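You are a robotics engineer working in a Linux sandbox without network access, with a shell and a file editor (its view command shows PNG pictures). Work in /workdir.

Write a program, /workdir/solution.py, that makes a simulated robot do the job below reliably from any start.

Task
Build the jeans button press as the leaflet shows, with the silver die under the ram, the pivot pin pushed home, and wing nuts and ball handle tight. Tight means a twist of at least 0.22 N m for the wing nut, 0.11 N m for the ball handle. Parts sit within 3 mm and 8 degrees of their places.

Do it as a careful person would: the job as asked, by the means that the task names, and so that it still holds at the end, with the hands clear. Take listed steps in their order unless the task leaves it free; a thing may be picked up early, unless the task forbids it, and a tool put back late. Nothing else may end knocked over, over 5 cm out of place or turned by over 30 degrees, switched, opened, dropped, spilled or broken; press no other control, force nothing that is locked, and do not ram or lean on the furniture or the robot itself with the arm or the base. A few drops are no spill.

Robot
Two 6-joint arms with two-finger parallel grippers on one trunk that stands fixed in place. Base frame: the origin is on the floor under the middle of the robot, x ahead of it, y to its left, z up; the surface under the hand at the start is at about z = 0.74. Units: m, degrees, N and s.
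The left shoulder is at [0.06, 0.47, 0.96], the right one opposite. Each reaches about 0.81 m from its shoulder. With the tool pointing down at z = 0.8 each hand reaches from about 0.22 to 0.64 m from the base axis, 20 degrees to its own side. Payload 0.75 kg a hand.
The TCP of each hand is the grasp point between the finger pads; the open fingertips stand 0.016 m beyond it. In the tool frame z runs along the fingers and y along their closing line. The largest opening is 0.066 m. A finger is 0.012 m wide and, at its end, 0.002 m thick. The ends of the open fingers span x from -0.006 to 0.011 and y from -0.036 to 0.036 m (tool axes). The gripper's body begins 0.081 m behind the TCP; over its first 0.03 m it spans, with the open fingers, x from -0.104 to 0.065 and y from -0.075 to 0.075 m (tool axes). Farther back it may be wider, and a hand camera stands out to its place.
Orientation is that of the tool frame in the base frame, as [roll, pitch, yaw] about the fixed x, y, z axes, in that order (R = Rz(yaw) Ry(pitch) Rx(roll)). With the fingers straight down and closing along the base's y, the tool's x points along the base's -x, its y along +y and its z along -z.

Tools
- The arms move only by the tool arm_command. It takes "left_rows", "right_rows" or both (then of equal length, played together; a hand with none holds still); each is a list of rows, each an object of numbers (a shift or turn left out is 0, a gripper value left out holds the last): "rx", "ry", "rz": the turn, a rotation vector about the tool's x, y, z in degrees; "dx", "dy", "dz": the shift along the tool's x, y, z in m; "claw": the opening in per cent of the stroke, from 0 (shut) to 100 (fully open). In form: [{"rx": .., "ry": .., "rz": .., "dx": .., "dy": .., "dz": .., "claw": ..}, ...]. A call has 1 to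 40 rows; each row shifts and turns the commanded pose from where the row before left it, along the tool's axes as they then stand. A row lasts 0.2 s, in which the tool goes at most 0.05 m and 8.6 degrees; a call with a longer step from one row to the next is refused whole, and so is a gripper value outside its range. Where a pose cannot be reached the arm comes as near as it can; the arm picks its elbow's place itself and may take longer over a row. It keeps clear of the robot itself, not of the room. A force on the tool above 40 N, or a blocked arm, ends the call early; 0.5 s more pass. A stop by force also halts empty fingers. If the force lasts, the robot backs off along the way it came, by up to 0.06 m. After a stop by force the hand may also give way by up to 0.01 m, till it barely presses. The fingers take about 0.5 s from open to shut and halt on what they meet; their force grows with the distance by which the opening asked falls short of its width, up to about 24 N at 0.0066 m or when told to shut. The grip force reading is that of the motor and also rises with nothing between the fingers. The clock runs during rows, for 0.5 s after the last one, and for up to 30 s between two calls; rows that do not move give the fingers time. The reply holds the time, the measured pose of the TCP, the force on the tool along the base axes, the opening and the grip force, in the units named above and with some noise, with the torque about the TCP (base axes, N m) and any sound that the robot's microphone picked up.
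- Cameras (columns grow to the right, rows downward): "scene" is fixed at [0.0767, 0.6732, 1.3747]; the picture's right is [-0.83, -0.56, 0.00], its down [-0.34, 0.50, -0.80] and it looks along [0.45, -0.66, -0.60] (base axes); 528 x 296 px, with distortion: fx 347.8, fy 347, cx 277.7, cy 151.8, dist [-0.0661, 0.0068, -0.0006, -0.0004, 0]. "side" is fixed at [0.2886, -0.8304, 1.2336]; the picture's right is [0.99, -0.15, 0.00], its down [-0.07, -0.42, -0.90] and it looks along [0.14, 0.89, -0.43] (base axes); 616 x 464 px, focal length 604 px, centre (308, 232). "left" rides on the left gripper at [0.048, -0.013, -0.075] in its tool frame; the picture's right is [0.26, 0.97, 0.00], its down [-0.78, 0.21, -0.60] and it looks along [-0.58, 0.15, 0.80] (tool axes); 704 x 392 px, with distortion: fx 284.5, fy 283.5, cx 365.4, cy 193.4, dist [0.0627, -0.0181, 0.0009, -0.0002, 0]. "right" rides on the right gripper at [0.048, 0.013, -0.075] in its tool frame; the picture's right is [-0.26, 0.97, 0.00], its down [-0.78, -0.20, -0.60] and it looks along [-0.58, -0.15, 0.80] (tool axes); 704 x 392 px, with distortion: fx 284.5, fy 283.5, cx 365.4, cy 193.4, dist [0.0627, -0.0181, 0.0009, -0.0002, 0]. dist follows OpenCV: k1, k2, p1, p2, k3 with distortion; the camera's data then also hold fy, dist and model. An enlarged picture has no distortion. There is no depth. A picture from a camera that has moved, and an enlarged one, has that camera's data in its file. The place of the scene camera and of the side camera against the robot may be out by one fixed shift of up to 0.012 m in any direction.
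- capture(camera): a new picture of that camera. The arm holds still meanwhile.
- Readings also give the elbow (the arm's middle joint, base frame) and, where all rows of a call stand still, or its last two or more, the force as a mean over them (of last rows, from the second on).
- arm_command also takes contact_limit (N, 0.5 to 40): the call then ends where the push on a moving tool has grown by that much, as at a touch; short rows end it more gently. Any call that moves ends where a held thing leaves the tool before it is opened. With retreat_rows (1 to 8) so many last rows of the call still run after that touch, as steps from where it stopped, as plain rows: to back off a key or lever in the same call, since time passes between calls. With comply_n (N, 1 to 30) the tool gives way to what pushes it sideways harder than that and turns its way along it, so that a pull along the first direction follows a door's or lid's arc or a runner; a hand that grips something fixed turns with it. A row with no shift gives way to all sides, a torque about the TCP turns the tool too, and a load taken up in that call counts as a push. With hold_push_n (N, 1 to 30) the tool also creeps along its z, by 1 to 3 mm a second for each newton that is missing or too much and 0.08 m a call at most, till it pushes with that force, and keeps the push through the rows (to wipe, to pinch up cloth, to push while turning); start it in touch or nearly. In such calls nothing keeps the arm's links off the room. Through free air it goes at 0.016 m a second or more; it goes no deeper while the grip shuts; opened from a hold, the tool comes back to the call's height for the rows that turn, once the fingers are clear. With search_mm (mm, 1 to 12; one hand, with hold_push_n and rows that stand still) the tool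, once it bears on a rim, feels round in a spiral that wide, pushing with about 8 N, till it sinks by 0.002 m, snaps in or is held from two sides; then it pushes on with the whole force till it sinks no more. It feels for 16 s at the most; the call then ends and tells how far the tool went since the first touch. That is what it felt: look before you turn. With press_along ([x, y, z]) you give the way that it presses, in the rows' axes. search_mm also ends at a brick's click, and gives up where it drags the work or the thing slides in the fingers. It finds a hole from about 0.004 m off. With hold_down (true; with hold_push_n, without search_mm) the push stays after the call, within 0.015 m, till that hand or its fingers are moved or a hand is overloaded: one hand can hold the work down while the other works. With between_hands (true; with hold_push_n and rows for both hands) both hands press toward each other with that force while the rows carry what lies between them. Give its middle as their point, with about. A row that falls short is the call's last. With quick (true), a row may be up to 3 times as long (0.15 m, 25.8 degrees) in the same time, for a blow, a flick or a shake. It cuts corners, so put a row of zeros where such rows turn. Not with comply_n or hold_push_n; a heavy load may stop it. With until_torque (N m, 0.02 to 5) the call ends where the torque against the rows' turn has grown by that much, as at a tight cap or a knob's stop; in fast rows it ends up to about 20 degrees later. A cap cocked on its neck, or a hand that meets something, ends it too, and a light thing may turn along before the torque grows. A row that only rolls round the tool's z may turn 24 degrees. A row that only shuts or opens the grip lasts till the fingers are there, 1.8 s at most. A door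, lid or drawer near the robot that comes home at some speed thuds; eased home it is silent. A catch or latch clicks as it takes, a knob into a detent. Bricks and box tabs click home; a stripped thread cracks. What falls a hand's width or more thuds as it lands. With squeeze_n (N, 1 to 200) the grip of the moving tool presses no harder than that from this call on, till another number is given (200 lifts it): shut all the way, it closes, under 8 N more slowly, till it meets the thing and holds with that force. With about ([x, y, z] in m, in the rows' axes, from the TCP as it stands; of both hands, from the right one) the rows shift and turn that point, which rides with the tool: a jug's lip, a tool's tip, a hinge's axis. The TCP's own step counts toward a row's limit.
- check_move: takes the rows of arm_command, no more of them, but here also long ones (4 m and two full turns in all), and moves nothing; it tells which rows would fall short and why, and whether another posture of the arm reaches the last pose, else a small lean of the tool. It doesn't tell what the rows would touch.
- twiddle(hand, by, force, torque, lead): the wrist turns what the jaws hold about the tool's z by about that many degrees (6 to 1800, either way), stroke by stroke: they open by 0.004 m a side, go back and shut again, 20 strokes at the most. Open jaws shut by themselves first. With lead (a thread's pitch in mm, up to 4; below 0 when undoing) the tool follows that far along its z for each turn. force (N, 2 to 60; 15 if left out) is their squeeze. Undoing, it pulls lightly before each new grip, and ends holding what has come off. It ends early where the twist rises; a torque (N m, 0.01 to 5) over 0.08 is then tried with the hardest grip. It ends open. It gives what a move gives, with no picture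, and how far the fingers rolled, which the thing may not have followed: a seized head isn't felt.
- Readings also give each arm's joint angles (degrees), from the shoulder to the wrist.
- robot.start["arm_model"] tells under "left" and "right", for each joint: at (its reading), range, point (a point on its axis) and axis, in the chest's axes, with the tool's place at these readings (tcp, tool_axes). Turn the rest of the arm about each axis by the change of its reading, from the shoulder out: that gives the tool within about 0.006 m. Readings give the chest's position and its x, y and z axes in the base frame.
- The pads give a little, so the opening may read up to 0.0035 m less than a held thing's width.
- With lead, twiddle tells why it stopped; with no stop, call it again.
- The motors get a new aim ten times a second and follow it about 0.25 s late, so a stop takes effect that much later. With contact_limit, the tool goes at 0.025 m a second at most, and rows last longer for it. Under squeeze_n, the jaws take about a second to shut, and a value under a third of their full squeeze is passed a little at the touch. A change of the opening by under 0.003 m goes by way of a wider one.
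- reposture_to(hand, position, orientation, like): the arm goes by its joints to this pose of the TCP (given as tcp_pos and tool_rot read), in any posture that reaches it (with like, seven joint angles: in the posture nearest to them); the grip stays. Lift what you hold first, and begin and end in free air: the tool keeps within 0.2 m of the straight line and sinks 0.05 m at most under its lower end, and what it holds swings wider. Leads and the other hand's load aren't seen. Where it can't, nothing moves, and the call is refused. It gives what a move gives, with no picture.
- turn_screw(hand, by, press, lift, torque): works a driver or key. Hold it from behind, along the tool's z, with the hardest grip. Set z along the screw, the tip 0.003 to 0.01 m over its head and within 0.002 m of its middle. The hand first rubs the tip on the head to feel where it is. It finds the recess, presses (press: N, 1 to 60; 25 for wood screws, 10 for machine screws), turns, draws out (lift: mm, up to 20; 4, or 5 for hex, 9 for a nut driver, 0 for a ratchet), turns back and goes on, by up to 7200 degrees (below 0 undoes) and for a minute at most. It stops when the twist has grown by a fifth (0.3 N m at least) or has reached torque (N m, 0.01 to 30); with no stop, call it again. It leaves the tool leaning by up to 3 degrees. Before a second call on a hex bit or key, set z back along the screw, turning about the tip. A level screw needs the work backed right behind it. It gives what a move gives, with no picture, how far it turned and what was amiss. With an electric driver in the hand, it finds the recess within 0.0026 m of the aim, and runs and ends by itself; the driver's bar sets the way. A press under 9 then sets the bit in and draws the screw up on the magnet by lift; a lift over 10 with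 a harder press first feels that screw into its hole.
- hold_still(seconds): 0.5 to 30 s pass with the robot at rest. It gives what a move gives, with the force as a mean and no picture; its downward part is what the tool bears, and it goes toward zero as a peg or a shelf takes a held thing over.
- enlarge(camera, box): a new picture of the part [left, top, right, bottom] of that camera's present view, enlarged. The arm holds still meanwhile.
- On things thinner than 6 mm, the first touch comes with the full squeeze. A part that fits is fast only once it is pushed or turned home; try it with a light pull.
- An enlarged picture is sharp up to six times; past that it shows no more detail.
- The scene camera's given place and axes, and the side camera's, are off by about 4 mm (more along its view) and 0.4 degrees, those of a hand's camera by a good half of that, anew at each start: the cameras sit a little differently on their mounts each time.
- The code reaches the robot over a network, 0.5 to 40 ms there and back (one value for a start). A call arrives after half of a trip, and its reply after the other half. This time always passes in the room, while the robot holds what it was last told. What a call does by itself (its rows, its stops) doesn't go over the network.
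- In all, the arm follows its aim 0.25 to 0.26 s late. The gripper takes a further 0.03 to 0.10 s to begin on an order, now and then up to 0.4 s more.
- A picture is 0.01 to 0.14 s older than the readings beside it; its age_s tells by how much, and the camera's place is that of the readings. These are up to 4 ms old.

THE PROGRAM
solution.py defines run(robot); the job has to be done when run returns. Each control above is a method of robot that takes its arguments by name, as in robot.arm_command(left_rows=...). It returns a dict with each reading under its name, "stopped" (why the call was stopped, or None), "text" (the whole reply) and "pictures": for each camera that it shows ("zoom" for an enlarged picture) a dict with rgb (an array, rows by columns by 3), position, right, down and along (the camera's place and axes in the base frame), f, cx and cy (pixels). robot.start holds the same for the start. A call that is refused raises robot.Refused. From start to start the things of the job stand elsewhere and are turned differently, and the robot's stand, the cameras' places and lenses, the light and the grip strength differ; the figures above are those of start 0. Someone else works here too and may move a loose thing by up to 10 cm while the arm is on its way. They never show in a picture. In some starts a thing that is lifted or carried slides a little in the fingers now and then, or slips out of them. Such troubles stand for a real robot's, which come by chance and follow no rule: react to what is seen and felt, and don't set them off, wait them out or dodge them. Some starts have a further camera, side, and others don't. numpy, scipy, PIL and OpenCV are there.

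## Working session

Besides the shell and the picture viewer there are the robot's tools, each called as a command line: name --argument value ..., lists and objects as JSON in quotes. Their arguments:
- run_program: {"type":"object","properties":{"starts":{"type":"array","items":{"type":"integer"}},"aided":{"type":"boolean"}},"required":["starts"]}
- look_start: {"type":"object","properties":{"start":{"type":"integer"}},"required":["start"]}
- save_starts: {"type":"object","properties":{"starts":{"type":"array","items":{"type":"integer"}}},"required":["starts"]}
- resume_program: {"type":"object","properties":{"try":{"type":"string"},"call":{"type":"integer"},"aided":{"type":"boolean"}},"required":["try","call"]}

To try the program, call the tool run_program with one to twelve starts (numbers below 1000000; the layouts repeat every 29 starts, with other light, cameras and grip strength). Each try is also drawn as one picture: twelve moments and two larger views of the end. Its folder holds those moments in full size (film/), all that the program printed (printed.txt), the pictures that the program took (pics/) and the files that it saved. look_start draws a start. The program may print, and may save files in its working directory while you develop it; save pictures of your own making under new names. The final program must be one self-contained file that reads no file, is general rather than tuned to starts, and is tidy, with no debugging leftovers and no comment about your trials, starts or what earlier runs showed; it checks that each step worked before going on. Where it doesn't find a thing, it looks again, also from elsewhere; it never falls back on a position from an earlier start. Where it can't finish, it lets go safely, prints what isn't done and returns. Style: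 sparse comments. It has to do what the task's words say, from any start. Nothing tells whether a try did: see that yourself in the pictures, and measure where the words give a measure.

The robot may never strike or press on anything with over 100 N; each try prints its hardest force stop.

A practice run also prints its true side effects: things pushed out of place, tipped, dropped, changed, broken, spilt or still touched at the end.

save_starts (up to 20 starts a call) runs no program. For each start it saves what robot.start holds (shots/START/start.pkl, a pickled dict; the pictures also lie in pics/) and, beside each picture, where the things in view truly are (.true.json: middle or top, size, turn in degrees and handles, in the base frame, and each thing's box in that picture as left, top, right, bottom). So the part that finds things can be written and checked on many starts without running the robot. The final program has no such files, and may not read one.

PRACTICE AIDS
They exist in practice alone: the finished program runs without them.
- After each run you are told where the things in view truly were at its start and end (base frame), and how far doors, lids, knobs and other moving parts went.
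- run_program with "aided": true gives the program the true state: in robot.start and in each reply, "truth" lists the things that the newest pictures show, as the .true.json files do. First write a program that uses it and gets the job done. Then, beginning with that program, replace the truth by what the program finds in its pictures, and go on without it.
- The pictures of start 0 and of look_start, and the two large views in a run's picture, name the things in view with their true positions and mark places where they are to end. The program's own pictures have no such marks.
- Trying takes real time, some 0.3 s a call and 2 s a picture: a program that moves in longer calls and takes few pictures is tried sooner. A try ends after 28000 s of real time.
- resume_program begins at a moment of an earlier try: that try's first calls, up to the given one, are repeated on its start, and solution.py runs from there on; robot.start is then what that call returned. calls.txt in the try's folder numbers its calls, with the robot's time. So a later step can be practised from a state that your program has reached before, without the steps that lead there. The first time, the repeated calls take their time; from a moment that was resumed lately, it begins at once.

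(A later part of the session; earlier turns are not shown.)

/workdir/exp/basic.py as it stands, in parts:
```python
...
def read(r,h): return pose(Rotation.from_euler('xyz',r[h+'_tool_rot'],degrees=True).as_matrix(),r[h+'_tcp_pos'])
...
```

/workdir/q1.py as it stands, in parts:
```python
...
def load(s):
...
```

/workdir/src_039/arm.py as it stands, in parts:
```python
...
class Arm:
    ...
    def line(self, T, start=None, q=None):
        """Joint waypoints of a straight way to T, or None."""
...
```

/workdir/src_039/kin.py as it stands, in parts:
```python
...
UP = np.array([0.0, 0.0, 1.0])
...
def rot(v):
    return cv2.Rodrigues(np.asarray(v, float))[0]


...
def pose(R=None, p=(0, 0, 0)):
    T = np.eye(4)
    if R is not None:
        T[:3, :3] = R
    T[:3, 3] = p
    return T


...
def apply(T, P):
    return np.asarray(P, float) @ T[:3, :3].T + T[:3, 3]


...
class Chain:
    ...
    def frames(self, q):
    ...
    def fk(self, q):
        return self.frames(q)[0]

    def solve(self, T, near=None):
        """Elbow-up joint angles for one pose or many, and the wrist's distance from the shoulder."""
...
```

```bash
cd /workdir && export OMP_NUM_THREADS=1 && cat > r1.py <<'E'
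import pickle,numpy as np,sys
g={}
exec(open('src/kin.py').read(),g); globals().update(g)
np.set_printoptions(precision=2,suppress=True,linewidth=200)
def rows(s):
    L=pickle.load(open(f'runs/039_start{s}/log.pkl','rb')); st=L[0][3]; out=[]
    for n,name,kw,r in L:
        if name=='reposture_to' and not r['stopped']:
            side=kw['hand']; sg=1 if side=='left' else -1; S=np.array([-sg,1,1,-sg,1,-sg])
            ch=Chain(np.add(st['arm_model'][side]['point'][1],st['chest position']))
            q=np.radians(np.delete(r[side+'_joint angles'],2))*S; aim=np.radians(np.delete(kw['like'],2))*S
            T,axes,pts=ch.frames(q)
            tau=np.cross(axes,T[:3,3]-pts)@r[side+'_force']+axes@r[side+'_ft_torque']
            o=np.cross(axes[1],UP); e,w,t=(np.array([pts[2],pts[3],T[:3,3]])-pts[0])@o
            out.append(np.r_[n,sg,np.degrees(aim-q),tau,e,w-e,t-w,r[side+'_gripper_width']])
    return np.array(out)
if __name__=='__main__':
  for s in (290,291,295,297,300,303,309):
    R=rows(s); R=R[R[:,0]>330]
    for sg in (1,-1):
        A=R[R[:,1]==sg]
        txt=''
        for j in (1,2,4):
            X=np.column_stack([A[:,2+j],np.ones(len(A)),4.7*A[:,14]+5.5*A[:,15]+1.3*A[:,16]] if j==1 else [A[:,2+j],np.ones(len(A))]); y=A[:,8+j]
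            c=np.linalg.lstsq(X,y,rcond=None)[0]; txt+=f' j{j} k {c[0]:.2f} eq {-c[1:]/c[0]} rms {np.std(y-X@c):.2f} |'
        print(s,sg,len(A),txt)
E
python r1.py
```

```text
290 1 185  j1 k -0.31 eq [14.47 -5.91] rms 1.04 | j2 k -1.52 eq [-0.28] rms 0.79 | j4 k 0.81 eq [-0.05] rms 0.81 |
290 -1 142  j1 k -0.37 eq [-7.95  2.22] rms 1.44 | j2 k -2.96 eq [-0.26] rms 0.85 | j4 k -0.33 eq [1.14] rms 0.57 |
291 1 258  j1 k 0.17 eq [-30.65  11.4 ] rms 1.63 | j2 k -1.64 eq [-0.29] rms 0.96 | j4 k -0.25 eq [0.95] rms 0.63 |
291 -1 166  j1 k 0.97 eq [ 1.93 -0.62] rms 1.75 | j2 k -3.21 eq [-0.25] rms 0.82 | j4 k -0.28 eq [1.16] rms 0.52 |
295 1 166  j1 k 0.74 eq [-1.81  0.6 ] rms 1.48 | j2 k -2.26 eq [-0.25] rms 0.81 | j4 k -0.37 eq [0.69] rms 0.58 |
295 -1 201  j1 k 0.22 eq [10.83 -3.11] rms 1.53 | j2 k -2.69 eq [-0.24] rms 0.84 | j4 k -0.21 eq [1.01] rms 0.56 |
297 1 226  j1 k -0.19 eq [-26.87   8.88] rms 1.45 | j2 k -2.35 eq [-0.22] rms 0.73 | j4 k -0.35 eq [0.36] rms 0.59 |
297 -1 114  j1 k 0.75 eq [-0.08  0.19] rms 1.61 | j2 k -2.60 eq [-0.19] rms 0.87 | j4 k -0.28 eq [0.86] rms 0.46 |
300 1 183  j1 k -0.20 eq [-26.33   9.05] rms 0.91 | j2 k -2.11 eq [-0.17] rms 0.75 | j4 k 0.31 eq [-0.85] rms 0.51 |
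300 -1 83  j1 k -0.54 eq [-1.51 -0.3 ] rms 1.67 | j2 k -2.98 eq [-0.35] rms 0.88 | j4 k -0.11 eq [3.1] rms 0.60 |
303 1 271  j1 k -0.11 eq [ 25.22 -10.82] rms 1.33 | j2 k -1.68 eq [-0.34] rms 0.84 | j4 k 0.40 eq [-0.28] rms 0.74 |
303 -1 285  j1 k 0.75 eq [ 1.91 -0.41] rms 1.69 | j2 k -2.92 eq [-0.19] rms 0.89 | j4 k -0.45 eq [0.6] rms 0.50 |
309 1 121  j1 k 0.99 eq [-0.83  0.3 ] rms 1.61 | j2 k -2.40 eq [-0.32] rms 0.91 | j4 k 0.41 eq [-0.98] rms 0.43 |
309 -1 236  j1 k 0.80 eq [ 1.82 -0.55] rms 1.29 | j2 k -2.18 eq [-0.29] rms 0.80 | j4 k -0.21 eq [1.18] rms 0.53 |
```

```bash
cd /workdir && export OMP_NUM_THREADS=1 && cat > r2.py <<'E'
import pickle,numpy as np,sys
g={}
exec(open('src/kin.py').read(),g); globals().update(g)
np.set_printoptions(precision=2,suppress=True,linewidth=200)
L=pickle.load(open(f'runs/039_start295/log.pkl','rb'))
print([ (n,name,r.get('clock'),list(r.keys())[:5]) for n,name,kw,r in L[438:443]])
def rows(s):
    L=pickle.load(open(f'runs/039_start{s}/log.pkl','rb')); st=L[0][3]; out=[]
    L=[l for l in L if 'clock' in l[3] and 'left_joint angles' in l[3]]
    for (n,name,kw,r),(n2,name2,kw2,r2) in zip(L,L[1:]):
        if name=='reposture_to' and not r['stopped'] and name2=='arm_command' and not r2['stopped']:
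            side=kw['hand']; rows=kw2.get(side+'_rows')
            if not rows or len(rows)>1 or r2[side+'_gripper_width']<r[side+'_gripper_width']+0.003: continue
            sg=1 if side=='left' else -1; S=np.array([-sg,1,1,-sg,1,-sg])
            ch=Chain(np.add(st['arm_model'][side]['point'][1],st['chest position']))
            q=np.radians(np.delete(r[side+'_joint angles'],2))*S; aim=np.radians(np.delete(kw['like'],2))*S
            T,axes,pts=ch.frames(q)
            o=np.cross(axes[1],UP); e,w,t=(np.array([pts[2],pts[3],T[:3,3]])-pts[0])@o
            out.append([s,n,4.7*e+5.5*(w-e)+1.3*(t-w),np.degrees(aim-q)[1],r2[side+'_joint angles'][1]-r[side+'_joint angles'][1],r2['clock']-r['clock']])
    return out
R=np.array([x for s in (290,291,295,297,298,300,303,305,306,309) for x in rows(s)])
print(len(R))
share=(R[:,3]+R[:,2])/(0.45+0.65*R[:,2])
for lo,hi in ((0,.3),(.3,.4),(.4,.5),(.5,.6),(.6,.7),(.7,.8),(.8,1),(1,2)):
    m=(share>lo)&(share<=hi); print(lo,hi,m.sum(),R[m,4].mean().round(3),np.median(R[m,4]),R[m,5].mean().round(1))
E
python r2.py 2>&1 | grep -v Warn
```

```text
  m=(share>lo)&(share<=hi); print(lo,hi,m.sum(),R[m,4].mean().round(3),np.median(R[m,4]),R[m,5].mean().round(1))
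  ret = ret.dtype.type(ret / rcount)
  return _methods._mean(a, axis=axis, dtype=dtype,
[(438, 'arm_command', 558.1, ['stopped', 'text', 'clock', 'left_tcp_pos', 'left_tool_rot']), (439, 'capture', None, ['stopped', 'text', 'taken', 'truth', 'pictures']), (440, 'enlarge', None, ['stopped', 'text', '2.42 times; it has an f, cx and cy of its own', 'truth', 'pictures']), (441, 'enlarge', None, ['stopped', 'text', '2.69 times; it has an f, cx and cy of its own', 'truth', 'pictures']), (442, 'arm_command', 563.5, ['stopped', 'text', 'clock', 'left_tcp_pos', 'left_tool_rot'])]
235
0 0.3 0 nan nan nan
0.3 0.4 14 -0.014 0.0 1.0
0.4 0.5 150 -0.021 0.0 1.0
0.5 0.6 68 -0.013 0.0 1.0
0.6 0.7 3 0.0 0.0 1.0
0.7 0.8 0 nan nan nan
0.8 1 0 nan nan nan
1 2 0 nan nan nan
```

```bash
cd /workdir && export OMP_NUM_THREADS=1 && cat > al.py <<'E'
"""aims and leads for all calls: python al.py RUN a b side"""
import pickle,numpy as np,sys
g={}
exec(open('src/kin.py').read(),g); globals().update(g)
np.set_printoptions(precision=1,suppress=True,linewidth=200)
run,a,b,side=sys.argv[1],int(sys.argv[2]),int(sys.argv[3]),sys.argv[4]
L=pickle.load(open(f'runs/{run}/log.pkl','rb')); st=L[0][3]
sg=1 if side=='left' else -1; S=np.array([-sg,1,1,-sg,1,-sg]); ch=Chain(np.round(np.add(st['arm_model'][side]['point'][1],st['chest position']),3))
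aim=None
for n,name,kw,r in L:
    if 'clock' not in r or n==0: continue
    q=np.radians(np.delete(r[side+'_joint angles'],2))*S; mine=False
    if name=='reposture_to' and kw['hand']==side: aim=ch.fk(np.radians(np.delete(kw['like'],2))*S); mine=True
    elif side+'_rows' in kw and aim is not None:
        mine=True
        for row in kw[side+'_rows']: aim=aim@pose(rot(np.radians([row.get(k,0) for k in ('rx','ry','rz')])),[row.get(k,0) for k in ('dx','dy','dz')])
    if r['stopped']: aim=ch.fk(q)
    if a<=n<=b and mine:
        A=ch.solve(aim,q)[0]; T=ch.fk(q)
        print(n,name[:4],len(kw.get(side+'_rows',[])),np.degrees(q),'lead',np.degrees(A-q),'tip',apply(T,(0.0032,0,0.0165))*1e3,'w %.1f'%(r[side+'_gripper_width']*1e3),(r['stopped'] or '')[-60:-40])
E
python al.py 039_start295 417 467 left
```

```text
417 arm_ 4 [-50.3  52.8  53.9   4.   48.4 -71.6] lead [-0.3  0.  -1.9  0.1  0.6 -0.2] tip [483.3 -26.9 811. ] w 42.8 
418 arm_ 4 [-50.4  54.9  51.2   4.1  49.3 -71.5] lead [-0.1 -0.4 -1.1  0.2 -0.1  0.1] tip [485.7 -30.9 803.4] w 42.8 
419 arm_ 5 [-50.4  57.4  48.2   4.1  49.4 -71.5] lead [ 0.2 -0.4 -1.  -0.  -0.4  0.1] tip [490.3 -36.4 794.2] w 42.8 
420 repo 0 [-50.4  57.8  47.9   4.1  49.4 -71.5] lead [ 0.2 -0.5 -0.7 -0.  -0.6  0.1] tip [490.5 -36.6 791.6] w 42.8 
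421 repo 0 [-50.4  57.9  47.8   4.1  49.3 -71.5] lead [ 0.2 -0.6 -0.6 -0.  -0.5  0.1] tip [490.8 -37.  791.2] w 42.8 
422 repo 0 [-50.3  57.9  47.8   4.1  49.3 -71.5] lead [ 0.1 -0.6 -0.6 -0.  -0.5  0.1] tip [491.7 -36.3 791.2] w 42.8 
423 arm_ 7 [-50.4  57.9  46.3   3.8  49.8 -38.1] lead [-0.2 -1.8  0.   0.2 -0.8  0. ] tip [493.7 -40.  799.8] w 42.8 
424 repo 0 [-50.6  57.9  46.9   4.2  49.2 -38.1] lead [ 0.  -1.8  0.4 -0.2 -0.2  0.3] tip [492.2 -40.2 796.8] w 42.8 
425 repo 0 [-50.6  57.8  47.7   4.8  49.2 -38.7] lead [ 0.  -1.7  0.2  0.1 -0.2 -0.4] tip [491.3 -36.5 792.8] w 42.8 
426 arm_ 1 [-50.6  57.8  47.7   4.8  49.2 -38.7] lead [ 0.  -1.7  0.2  0.1 -0.2 -0.4] tip [491.3 -36.5 792.8] w 20.8 
427 arm_ 24 [-50.7  57.7  49.7   4.   46.6  67.8] lead [-0.2 -1.6 -0.4 -0.1  0.2  0.1] tip [492.5 -36.3 785.6] w 21.0 
428 arm_ 7 [-50.7  57.8  47.7   4.2  48.4  47.7] lead [ 0.  -1.8 -1.  -0.1  0.4 -0.2] tip [494.3 -38.  794.4] w 20.8 
429 arm_ 1 [-50.7  57.8  47.5   4.2  48.5  47.4] lead [ 0.  -1.8 -0.8 -0.1  0.3  0.1] tip [494.7 -38.5 795.6] w 42.8 
433 arm_ 21 [ -51.3   57.5   48.8    4.6   49.8 -147. ] lead [ 0.6 -1.4 -0.8  0.2  0.7 -0.8] tip [483.6 -40.6 790.2] w 42.8 
434 repo 0 [ -50.4   57.5   48.6    4.6   49.5 -148.1] lead [ 0.1 -1.4 -0.6  0.2 -0.4 -0.4] tip [492.9 -35.4 792. ] w 42.8 
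435 arm_ 1 [ -50.3   57.5   48.6    4.8   49.1 -148.4] lead [-0.  -1.4 -0.6  0.  -0.  -0.1] tip [495.  -35.4 792.7] w 21.0 
436 arm_ 24 [-50.8  56.9  50.1   3.4  46.   67.8] lead [ 0.1 -1.2  0.2 -0.  -0.3  0.2] tip [491.8 -40.  793.1] w 21.1 
437 arm_ 7 [-50.7  57.   49.3   4.2  46.8  47.7] lead [ 0.1 -1.8 -0.6 -0.1 -0.3 -0.1] tip [494.1 -38.2 795.7] w 20.8 
438 arm_ 1 [-50.7  56.9  49.3   4.4  46.7  47.3] lead [ 0.1 -1.7 -0.6 -0.3 -0.2  0.3] tip [494.9 -38.4 797. ] w 42.8 
442 arm_ 23 [ -50.7   56.8   50.6    5.2   47.9 -157.4] lead [-0.1 -1.6 -0.5 -0.2  0.3  0. ] tip [490.3 -35.  789.7] w 42.8 
443 repo 0 [ -50.7   56.9   49.8    5.6   48.3 -158.2] lead [-0.1 -1.7 -0.8  0.1 -0.1 -0.4] tip [492.7 -36.  793.3] w 42.8 
444 arm_ 1 [ -50.7   56.9   49.7    5.6   48.2 -158.4] lead [-0.1 -1.7 -0.7  0.1  0.  -0.2] tip [493.2 -36.6 794.1] w 20.8 
445 arm_ 26 [-51.2  56.2  51.6   4.7  43.1  67.8] lead [ 0.2 -1.1  0.3  0.1  0.7  0.3] tip [493.2 -44.7 796.5] w 19.8 
446 arm_ 7 [-51.1  56.1  51.9   5.8  44.6  48. ] lead [ 0.2 -1.6  0.  -0.1 -0.2 -0.3] tip [491.9 -36.8 792.8] w 20.8 
447 arm_ 1 [-51.1  56.1  51.8   5.8  44.9  47.9] lead [ 0.2 -1.6  0.1 -0.1 -0.5 -0.2] tip [491.6 -36.4 793. ] w 42.8 
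451 arm_ 23 [ -51.    56.    52.4    6.3   45.8 -161.3] lead [-0.1 -1.6 -0.2  0.2  0.3 -0.7] tip [490.1 -36.1 790.7] w 42.8 
452 arm_ 1 [ -51.    56.    52.5    6.3   45.8 -161.7] lead [-0.1 -1.6 -0.3  0.2  0.3 -0.3] tip [489.8 -35.7 790.1] w 20.8 
453 arm_ 26 [-51.5  55.5  53.6   5.9  40.7  67.5] lead [ 0.3 -1.2  0.5 -0.1  0.5  0.5] tip [492.5 -45.6 795.8] w 20.4 
454 arm_ 7 [-51.3  55.3  53.9   7.2  42.3  47.5] lead [ 0.2 -1.5 -0.1 -0.3  0.   0.2] tip [492.5 -36.6 793.1] w 20.9 
455 arm_ 1 [-51.3  55.3  53.9   7.2  42.3  47.5] lead [ 0.2 -1.5 -0.1 -0.3  0.   0.2] tip [492.5 -36.6 793.1] w 42.9 
459 arm_ 23 [ -51.1   55.2   54.8    7.6   43.5 -161.5] lead [-0.2 -1.6 -0.5  0.1  0.2 -0.5] tip [490.  -33.7 788.3] w 42.9 
460 repo 0 [ -50.5   55.3   53.9    4.9   43.7 -162.2] lead [ 0.1 -1.7 -0.8 -0.2 -0.  -0.2] tip [492.2 -36.1 792.1] w 42.9 
461 arm_ 1 [ -50.5   55.3   53.4    4.8   44.1 -162.4] lead [ 0.1 -1.7 -0.3 -0.1 -0.4 -0. ] tip [492.8 -37.1 794.8] w 20.9 
462 arm_ 26 [-51.2  54.5  55.8   4.2  38.4  67.6] lead [ 0.4 -0.9  0.2 -0.3  0.6  0.4] tip [491.  -45.6 796.4] w 19.9 
463 arm_ 7 [-50.9  54.4  56.5   5.3  39.4  48. ] lead [ 0.2 -1.6 -0.2  0.1  0.1 -0.3] tip [491.  -36.2 790.7] w 20.9 
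464 arm_ 1 [-50.9  54.4  56.4   5.4  39.5  47.6] lead [ 0.2 -1.6 -0.1  0.  -0.   0.1] tip [491.3 -36.2 791.2] w 42.9 
```

```bash
cd /workdir && cat > ns.py <<'E'
import re,sys,glob
for run in sys.argv[1:]:
    print('==',run); line=''
    for l in open(f'runs/{run}/notes.txt'):
        l=re.sub(r' +',' ',l.strip()).replace('[ ','[').replace(' ]',']'); w=l.split(' ')
        if '===== wing' in l: print(line); line='  NUT'
        elif '===== silver' in l: break
        elif len(w)>1 and w[1]=='Fork':
            tilt,yaw,high=map(float,w[3:6]); line+=f'\n   F{w[0]} {w[2]} tilt {tilt:.0f} endphase {((high-230-90-yaw)+90)%180-90:.0f}:'
        elif len(w)>1 and w[1]=='stroke':
            m=l[l.rindex('[')+1:-1].split(); line+=' %s%s%.0f'%('n'*('near' in l),'S'*('STIFF' in l),-float(m[2]))+('<' if float(l.split('width')[1].split()[0])<20.5 else '')
        elif len(w)>1 and w[1]=='Wrench': line+=f'\n   W{w[0]} {w[2]} tilt {w[3]} slope {float(w[-1]):.2f}'
        elif len(w)>1 and w[1]=='hub': line+=' hub '+w[2]
        elif len(w)>1 and w[1]=='twists': line+=' tw '+' '.join(x.replace('0.','') for x in l.split('twists')[1].split('width')[0].split()[-9:])+' w '+l.split('width')[1]
        elif 'TRUE wing' in l and ('F[' in line):
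            m=l.split('[')[2].split(']')[0].split()
            if (float(m[0])<0)==(nut==0): 
                z=m[2].rstrip('.')
                if z!=lastz: line+=f' (z{z})'; lastz=z
        elif 'SETBACK' in l and line: line+=' !'+l.split('SETBACK')[1][:22]
        if '===== wing' in l: nut=0 if 'nut' not in globals() or nut==1 else 1; lastz=None
    print(line); nut=1
E
python ns.py 039_start{290,291,295,297,298,300,303,305,306,309} | grep -v '^$' | cut -c1-200
```

```text
== 039_start290
  NUT
   F[307] left tilt 18 endphase -15: 1 (z27) 0 1 -0 1 (z25) 1 2 4 1 (z23) n2 (z22) n4 nS1 (z21)
   W[407] left tilt 15 slope 0.17 hub 13.4 tw 25 29 30 37 37 42 39 42 48 w  13.9 miss [-1.2 0.1 -2.7]
  NUT ! the wing nut is not w
   F[502] right tilt 30 endphase -70: 3 (z27) 3 3 3 2 (z25) 1 2 3 3 (z23) n-0 n4 (z22) n0 n4 (z21) nS1
   W[616] right tilt 21 slope 0.15 hub 13.2 tw 31 34 40 41 36 48 39 49 42 w  13.2 miss [-1.5 -2.7 -4.2]
== 039_start291
  NUT
   F[325] left tilt 24 endphase 25: -1 (z27) 3 4 S9< (z25) S10< S10< (z24) S10< S10< (z23) S9<
   W[414] left tilt 24 slope -0.05 hub 13.2 tw 10 09 11 10 08 14 06 08 06 w  14.6 miss [-0.5 0.8 -3.]
   W[445] left tilt 21 slope 0.36 hub 13.9 tw 05 05 08 08 05 03 03 06 09 w  13.2 miss [-0.7 0.5 -4.]
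   F[474] left tilt 30 endphase -10: n-1 (z22) nS10< nS11<
   W[510] left tilt 30 slope 0.12 hub 13 tw 15 07 17 12 16 16 18 07 -03 w  8.9 miss [1.7 0.7 -4.9] (z21)
   W[543] left tilt 30 slope 0.22 hub 13.7 tw 26 27 26 23 18 28 19 20 23 w  9.6 miss [-2.5 -2.2 -3.6] ! the wing nut was not 
   W[580] left tilt 27 slope 0.40 hub 0 ! missed the hub of the
   W[598] left tilt 24 slope 0.39 hub 0 ! missed the hub of the
   W[618] left tilt 33 slope -0.52 hub 0 ! missed the hub of the
   W[632] left tilt 33 slope 0.53 hub 0 ! missed the hub of the
   W[645] left tilt 30 slope 0.50 hub 0 ! missed the hub of the
   W[665] left tilt 33 slope 0.52 hub 0 ! missed the hub of the
  NUT
   F[720] right tilt 30 endphase 55: 2 (z28) S7 (z27) S8 S7 (z26) S8 S9 (z25) S8
   W[792] right tilt 30 slope 0.02 hub 12.7 tw 08 09 12 10 10 06 10 09 07 w  13.9 miss [-1.2 -1.2 -2.5]
   F[822] right tilt 33 endphase -80: S5 (z24) 4 4 n1 (z23) nS5 (z22) n0 nS4 (z21)
   W[888] right tilt 21 slope 0.24 hub 13.4 tw 27 28 36 41 28 45 37 45 45 w  13.7 miss [-1.5 -2. -5.]
== 039_start295
  NUT
   F[411] left tilt 27 endphase 15: -2 (z27) S6 S9< S10< (z26) S10< S11< (z25) S11<
   W[486] left tilt 27 slope -0.02 hub 12.6 tw 10 06 15 14 15 16 16 01 -00 w  0 miss [-1.4 3.8 -8.5] (z24)
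   W[518] left tilt 33 slope 0.23 hub 12.6 tw 08 10 01 01 w  0 miss [0.4 3.3 -8.6]
   F[544] left tilt 33 endphase 40: S8 S11 S11< nS6 (z23) nS9 n3
   W[619] right tilt 24 slope -0.40 hub 3.9 ! missed the hub of the
   W[646] left tilt 27 slope 0.45 hub 0 ! missed the hub of the
   W[664] left tilt 33 slope -0.45 ! the wings do not stan
   W[670] left tilt 27 slope -0.09 hub 12.9 tw 08 07 11 13 12 10 06 02 03 w  0 miss [-1. 4.3 -8.8]
   F[699] left tilt 33 endphase -20: n0 nS12<
  NUT
   F[787] right tilt 30 endphase -80: S6 (z27) 4 4 4 4 (z25) 4 4 4 4 (z23) n1 n4 (z22) n1 nS5 (z21)
   W[899] right tilt 21 slope 0.19 hub 13.4 tw 22 28 27 31 33 34 38 43 44 w  13.3 miss [-0.8 -1.1 -2.9]
== 039_start297
  NUT ! the wing nut is not w
   F[488] left tilt 18 endphase 0: 0 (z27) 0 1 2 1 (z25) 1 1 1 1 (z23) 1 n1 (z22) n2 (z21) n1 n2 (z20) n1 nS5 (z19)
   W[613] left tilt 18 slope -0.19 hub 13.3 tw 07 03 10 04 04 03 05 -02 01 w  13.3 miss [-1.6 0.3 -3.2]
   F[641] left tilt 21 endphase -20: nS2
   W[662] left tilt 21 slope -0.11 hub 12.9 tw 24 26 29 30 39 42 38 44 46 w  14.1 miss [-0.8 -0.1 -3.1]
  NUT
   F[729] right tilt 30 endphase -50: 1 (z27) 2 0 0 1 (z25) S5 -0 1 2 (z23) n-1 n4 nS13< (z22)
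   W[826] right tilt 30 slope 0.03 hub 12.6 tw 11 07 16 09 09 09 04 02 10 w  13.7 miss [-0.9 -1.8 -2.6]
   F[855] right tilt 33 endphase -45: n1 n-1 nS2 (z21)
   W[893] right tilt 21 slope 0.22 hub 13.7 tw 39 39 38 45 33 46 37 52 52 w  13.7 miss [-1.3 -2.3 -4.7]
== 039_start298
  NUT
   F[491] left tilt 18 endphase -15: 1 (z27) 3 2 1 2 (z25) 1 1 0 0 (z23) n2 (z22) n1 n2 (z21) nS1 nS2
   W[609] left tilt 15 slope -0.22 hub 13.7 tw 12 10 05 10 24 37 42 43 w  13.9 miss [-1.4 0.1 -2.7]
  NUT ! the wing nut is not w
   F[696] right tilt 30 endphase 65: S8 (z27) S8 S8 (z26) S8 S9 (z25) S8
   W[760] right tilt 30 slope -0.04 hub 12.7 tw 05 14 15 06 06 12 12 10 12 w  14.3 miss [-1.2 -0.8 -2.5]
   W[795] right tilt 33 slope 0.26 hub 12.5 tw -00 07 w  0 miss [-8.1 0.7 -9.]
   F[812] right tilt 33 endphase -70: S5 (z24) 4 S5 (z23) n0 nS7 n-0 n4 (z22) n1 nS1 (z21)
   W[903] right tilt 24 slope 0.03 hub 12.7 tw 13 25 33 34 36 43 42 w  13.1 miss [-1.2 -1.7 -3.8]
== 039_start300
  NUT
   F[294] left tilt 18 endphase 0: 0 (z27) 1 2 4 4 (z25) 1 1 1 4 (z23) n4 (z22) n2 n2 (z21) nS2 nS0 nS2 nS1 nS1 nS2
   W[455] left tilt 15 slope -0.24 hub 14 tw 09 22 29 33 49 46 w  14.8 miss [-1.9 0.7 -2.7]
  NUT
   F[518] right tilt 30 endphase -60: 3 (z27) 2 2 4 S6 (z26) 2 2 1 2 (z23) n-1 n3 (z22) n-2 n3 (z21) nS1
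   W[639] right tilt 24 slope 0.10 hub 12.8 tw 20 22 23 29 29 36 38 47 43 w  13.2 miss [-1.8 -2.5 -4.9]
== 039_start303
  NUT
   F[273] left tilt 27 endphase 15: -0 (z27) S7 S6 (z26) S6 (z25) S10< S11< S12< (z24)
   W[345] left tilt 27 slope -0.10 hub 12.9 tw 03 06 04 12 10 15 05 07 02 w  2.1 miss [1.7 3.1 -6.5] ! the wing nut was not 
   W[374] left tilt 33 slope -0.03 hub 12.6 tw 04 06 06 09 04 01 -05 -02 04 w  3 miss [1.4 2.5 -6.6]
   F[399] left tilt 33 endphase 40: S5 S11< (z23) nS9 nS6 (z22) nS11<
   W[457] left tilt 33 slope 0.15 hub 13.2 tw 09 10 10 08 05 09 06 06 02 w  3.6 miss [1.7 3.5 -7.1]
   F[482] right tilt 33 endphase 55: nS7
   W[503] right tilt 30 slope 0.03 hub 12.6 tw 14 17 11 11 10 12 06 09 03 w  10.2 miss [0.8 -0.7 -4.8]
   W[534] left tilt 30 slope 0.21 hub 13.5 tw 06 07 04 05 10 08 05 03 w  0 miss [1.6 6.2 -8.4]
   F[566] left tilt 36 endphase 5: n-2 (z21) n1
   W[596] left tilt 30 slope 0.33 hub 11.1 tw 06 w  2.7 miss [0.7 1. -7.1]
  NUT
   F[666] right tilt 30 endphase -80: S6 (z27) 4 3 3 4 (z25) 3 3 3 3 (z23) n1 nS5 (z22)
   W[753] right tilt 21 slope 0.05 hub 12.6 tw 17 11 15 13 15 07 10 14 11 w  13.5 miss [-2. -0.1 -2.7]
   W[795] right tilt 30 slope 0.10 hub 12.9 tw 10 11 08 10 11 14 11 06 10 w  14.4 miss [-2.1 0.2 -3.2]
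   W[830] right tilt 27 slope 0.45 hub 0 ! missed the hub of the
   W[844] right tilt 30 slope 0.32 hub 0 ! missed the hub of the
   W[858] right tilt 30 slope 0.28 ! the wings do not stan
   W[864] right tilt 24 slope 0.28 hub 13.8 tw 15 14 08 10 08 16 08 09 04 w  6 miss [-0.9 2.8 -5.3]
   F[891] right tilt 33 endphase 75: nS9 (z21)
   W[914] right tilt 21 slope 0.28 hub 0 ! missed the hub of the
   W[926] right tilt 33 slope 0.20 hub 13.2 tw 31 29 30 28 30 33 34 45 44 w  13.2 miss [-0.2 -0.9 -3.8]
== 039_start305
  NUT
   F[291] left tilt 18 endphase -65: 2 (z27) 4 4 4 4 (z25) 4 4 3 4 (z23) n2 (z22) n3 nS2 (z21)
   W[401] left tilt 15 slope -0.11 hub 13.3 tw 14 20 25 28 30 35 39 43 45 w  14 miss [-0.4 -0.1 -2.1]
  NUT ! the wing nut has not  ! the wing nut is not t
== 039_start306
  NUT
   F[241] left tilt 21 endphase 40: -2 (z27) 2 4 2 1 (z25) S7 S6 (z24) S6 (z23) S7 3 nS9< (z22)
   W[340] left tilt 18 slope 0.04 hub 13 tw 11 11 09 11 11 09 08 07 06 w  13.7 miss [-0.6 0.5 -2.6]
   F[368] left tilt 24 endphase -70: nS-0 (z21)
   W[388] left tilt 18 slope 0.10 hub 13 tw 23 27 28 33 33 35 39 45 48 w  14 miss [-0.7 0.4 -2.4]
  NUT
   F[459] right tilt 30 endphase -80: S5 (z27) 3 4 3 2 (z25) 2 1 4 4 (z23) n1 n3 (z22) n1 nS5 (z21)
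   W[566] right tilt 21 slope 0.20 hub 13.3 tw 30 29 33 28 29 37 39 42 43 w  13.3 miss [-1.1 -1.7 -4.1]
== 039_start309
  NUT
   F[268] left tilt 21 endphase 50: -1 (z27) S7 (z26) S8 S6 (z25) 2 S8< S7 (z24) S7 (z23) S7 S7 (z22) nS7
   W[377] left tilt 18 slope 0.09 hub 13.1 tw 10 13 12 11 09 10 09 07 06 w  13.8 miss [-0.4 0.7 -2.6]
   F[406] left tilt 24 endphase -70: n3 nS-1 (z21)
   W[441] left tilt 21 slope 0.16 hub 13.1 tw 22 28 36 36 36 43 39 41 45 w  14.1 miss [-0.4 0.4 -3.8]
  NUT
   F[525] right tilt 30 endphase 65: S10 (z28) S10 S8 (z27) S9 S8 (z26) S10
   W[593] right tilt 21 slope 0.23 hub 13.1 tw 14 11 09 15 12 13 12 12 13 w  13.4 miss [-1.3 -0.7 -2.1] (z25)
   F[635] right tilt 33 endphase 70: S10 S10 S9 (z24) S7 nS6 (z23) n2
   W[703] right tilt 27 slope 0.43 hub 0 ! missed the hub of the
   W[717] right tilt 27 slope 0.44 ! the wings do not stan
   W[723] right tilt 33 slope 0.27 hub 13.4 tw 08 08 -04 03 w  9.9 miss [-1.7 0.7 -4.9]
   F[745] right tilt 33 endphase -60: n4 n1 nS6 (z22) n-0
   W[798] right tilt 33 slope 0.32 hub 13.8 tw 02 06 -05 -00 w  0 miss [-4.9 0.3 -8.2]
   F[817] right tilt 39 endphase -65: n-3
   W[835] right tilt 33 slope 0.22 hub 13.1
```

```bash
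cd /workdir && cat > ns2.py <<'E'
import re,sys,glob
for run in sys.argv[1:]:
    print('==',run); line=''; nut=1; halt=''; lasty=None
    for l in open(f'runs/{run}/notes.txt'):
        l=re.sub(r' +',' ',l.strip()).replace('[ ','[').replace(' ]',']'); w=l.split(' ')
        if '===== wing' in l: print(line); line='  NUT'; nut=1-nut
        elif '===== silver' in l: break
        elif len(w)>1 and w[1]=='Fork': line+=' F'; first=line.count('F')==1
        elif len(w)>1 and w[1]=='Wrench': line+=' W'
        elif 'torque grew' in l: halt='TQ'
        elif len(w)>1 and w[1]=='stroke':
            tw=float(l.split('twist')[1].split()[0]); cur=halt+('t%.2f'%tw if tw>0.15 else ''); halt=''; by=float(l.split(' by ')[1].split()[0])
        elif len(w)>1 and w[1]=='watch:': h=float(l[l.rindex('[')+1:-1].split()[2])
        elif len(w)>1 and w[1]=='lag': lag=float(w[2]); turns=float(w[4]); pend=True
        elif 'TRUE wing' in l and 'pend' in globals() and pend:
            m=l.split('[')[2].split(']')[0].split()
            if (float(m[0])<0)==(nut==0):
                pend=False
                if turns>3.9 or cur: line+=f' | {turns:.1f} z{m[2]}h{h:.1f} L{lag:.0f} {cur}'
    print(line)
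E
python ns2.py 039_start{290,291,297,298,300,303,305,306,309} | grep -v '^$' | cut -c1-330
```

```text
== 039_start290
  NUT F | 4.5 z23.h2.2 L-7  | 4.9 z22.h1.8 L-2  | 5.5 z22.h0.8 L-13  | 5.8 z21.h0.5 L-3 TQ W
  NUT F | 4.6 z23.h1.7 L-8  | 5.0 z23.h2.0 L-4  | 5.6 z22.h1.3 L-5 t0.17 | 6.0 z22.h0.9 L-9  | 6.5 z21.h0.1 L-6 t0.20 | 6.6 z21.h0.5 L-11 TQ W
== 039_start291
  NUT F | 4.0 z23.h2.6 L15  | 4.5 z23.h2.0 L11  W W F | 4.8 z22.h1.6 L-1  | 5.2 z22.h1.1 L3  | 5.8 z22.h0.1 L39  W W W W W W W W
  NUT F W F | 5.0 z23.h2.2 L-7 t0.18 | 5.5 z22.h1.3 L-3  | 5.9 z22.h1.9 L-8  | 6.5 z21.h-0.2 L-0 t0.18 W
== 039_start297
  NUT F | 4.4 z23.h2.9 L-8  | 5.4 z22.h2.1 L-9  | 5.8 z21.h1.2 L-4  | 6.3 z21.h0.9 L-11  | 6.7 z20.h0.2 L-6  | 7.2 z20.h-0.2 L-9  | 7.7 z19.h-0.8 L-11  W F | 8.0 z19.h-1.3 L-8 TQ W
  NUT F | 4.6 z23.h2.0 L-9  | 5.0 z23.h2.0 L-1  | 5.6 z23.h1.1 L37  | 6.1 z22.h0.9 L59  W F | 6.3 z22.h0.1 L-7  | 6.7 z22.h0.5 L-1  | 6.8 z21.h0.6 L-10 TQ W
== 039_start298
  NUT F | 4.4 z23.h1.9 L-7  | 4.8 z22.h1.5 L-1  | 5.4 z22.h0.7 L-9  | 5.8 z21.h0.4 L-2  | 5.8 z21.h1.9 L-14 TQ | 5.8 z21.h1.6 L-2 TQ W
  NUT F W W F | 4.4 z23.h2.2 L-6  | 4.8 z23.h1.5 L-8  | 5.4 z23.h1.5 L41  | 5.4 z23.h1.0 L-5  | 6.0 z22.h0.6 L-3  | 6.4 z22.h-0.2 L-11  | 6.6 z21.h0.2 L-7 TQ W
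== 039_start300
  NUT F | 4.4 z23.h2.8 L-12  | 4.8 z22.h2.1 L0  | 5.4 z22.h1.9 L-4  | 5.8 z21.h1.0 L-1  | 5.9 z21.h2.3 L-5 TQ | 5.9 z21.h2.3 L-3 TQ | 5.9 z21.h2.4 L-5 TQt0.17 | 5.9 z21.h2.4 L-3 TQ | 5.9 z21.h2.4 L-3 TQ | 5.9 z21.h2.4 L-1 TQt0.20 W
  NUT F | 4.6 z23.h1.1 L-2  | 5.0 z23.h1.2 L-5  | 5.6 z22.h0.7 L-8  | 6.0 z22.h0.5 L2  | 6.6 z21.h-0.1 L-5  | 6.7 z21.h0.6 L-4 TQ W
== 039_start303
  NUT F W W F | 4.0 z24.h2.9 L7  | 4.5 z23.h2.5 L10  | 5.1 z23.h2.1 L15  | 5.5 z22.h2.1 L-74  | 5.9 z22.h1.6 L17  W F | 6.2 z22.h0.8 L0  W W F | 6.4 z21.h0.8 L11  | 6.8 z21.h0.7 L-34  W
  NUT F | 2.7 z25.h3.9 L-5 t0.19 | 4.7 z23.h0.8 L-5  | 5.1 z23.h0.4 L-12 t0.16 | 5.6 z22.h0.5 L-5  W W W W W W F | 6.2 z21.h0.6 L20  W W
== 039_start305
  NUT F | 4.7 z23.h1.8 L-5  | 5.1 z22.h1.0 L-6  | 5.6 z22.h0.7 L-4  | 5.9 z21.h0.3 L-2 TQ W
  NUT
== 039_start306
  NUT F | 4.3 z23.h2.3 L4  | 5.3 z22.h0.9 L11  W F | 5.8 z21.h0.2 L-3 TQ W
  NUT F | 4.6 z23.h2.2 L-7  | 5.0 z23.h1.6 L-10 t0.16 | 5.6 z22.h1.1 L-8  | 6.0 z22.h0.5 L-8  | 6.5 z21.h0.1 L6  W
== 039_start309
  NUT F | 4.4 z23.h2.3 L2  | 4.9 z22.h1.9 L5  | 5.4 z22.h1.2 L6  W F | 5.5 z22.h1.5 L-9  | 5.8 z21.h0.6 L-3 TQ W
  NUT F W F | 4.1 z24.h3.2 L2  | 4.6 z24.h2.5 L-3  | 5.1 z23.h2.1 L67  | 5.2 z23.h1.6 L66  W W W F | 5.4 z23.h2.0 L-6  | 5.8 z23.h1.5 L-11  | 6.3 z22.h1.1 L25  | 6.8 z22.h0.5 L38  W F | 7.1 z22.h0.6 L-80  W
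```

```bash
cd /workdir && ls && wc -l src/*.py exp/full.py && cat mk.sh && ls runs | tail -15
```

```text
al.py
an1.py
an2.py
an3.py
an4.py
an5.py
an6.py
b1.py
bl.py
c0.py
c1.py
c2.py
c3.py
c4.py
creep.py
d1.py
d2.py
ed.py
exp
exp_old
f0.py
f1.py
f2.py
f3.py
f4.py
f5.py
g1.py
g2.py
g3.py
g4.py
h1.py
h2.py
j1.py
j2.py
j3.py
jl.py
k1.py
k2.py
k3.py
k4.py
k5.py
k6.py
lay.py
lg.py
m2.py
m3.py
m4.py
m5.py
m6.py
m7.py
meas.py
mk.sh
mkstates.py
mkstates_old.py
mock.py
mont.py
mv.py
ns.py
ns2.py
nt.sh
o1.py
ov.py
ov2.py
ov3.py
p1.py
p2.py
p3.py
p4.py
p5.py
p6.py
pics
pk.py
plot.py
q1.py
q2.py
r1.py
r2.py
rf.py
runs
sc.sh
sec.py
shots
solution.py
src
src_034
src_036
src_039
src_bak_0300
start0
tmp
tools.py
tw.py
ut.py
   400 src/arm.py
   169 src/cam.py
   101 src/devlog.py
   288 src/find.py
    82 src/fit.py
  1021 src/job.py
   135 src/kin.py
   436 src/plan.py
   241 src/scene.py
   151 src/shapes.py
    44 exp/full.py
  3068 total
#!/bin/sh
# mk.sh files... : dev build
cd /workdir; cat src/kin.py src/cam.py src/shapes.py src/fit.py src/arm.py src/scene.py src/plan.py $(ls src/find.py 2>/dev/null) src/job.py src/devlog.py "$@" > solution.py && python -c "compile(open('solution.py').read(),'s','exec')"
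038_start7
038_start8
038_start9
039_start290
039_start291
039_start293
039_start295
039_start297
039_start298
039_start300
039_start302
039_start303
039_start305
039_start306
039_start309
```

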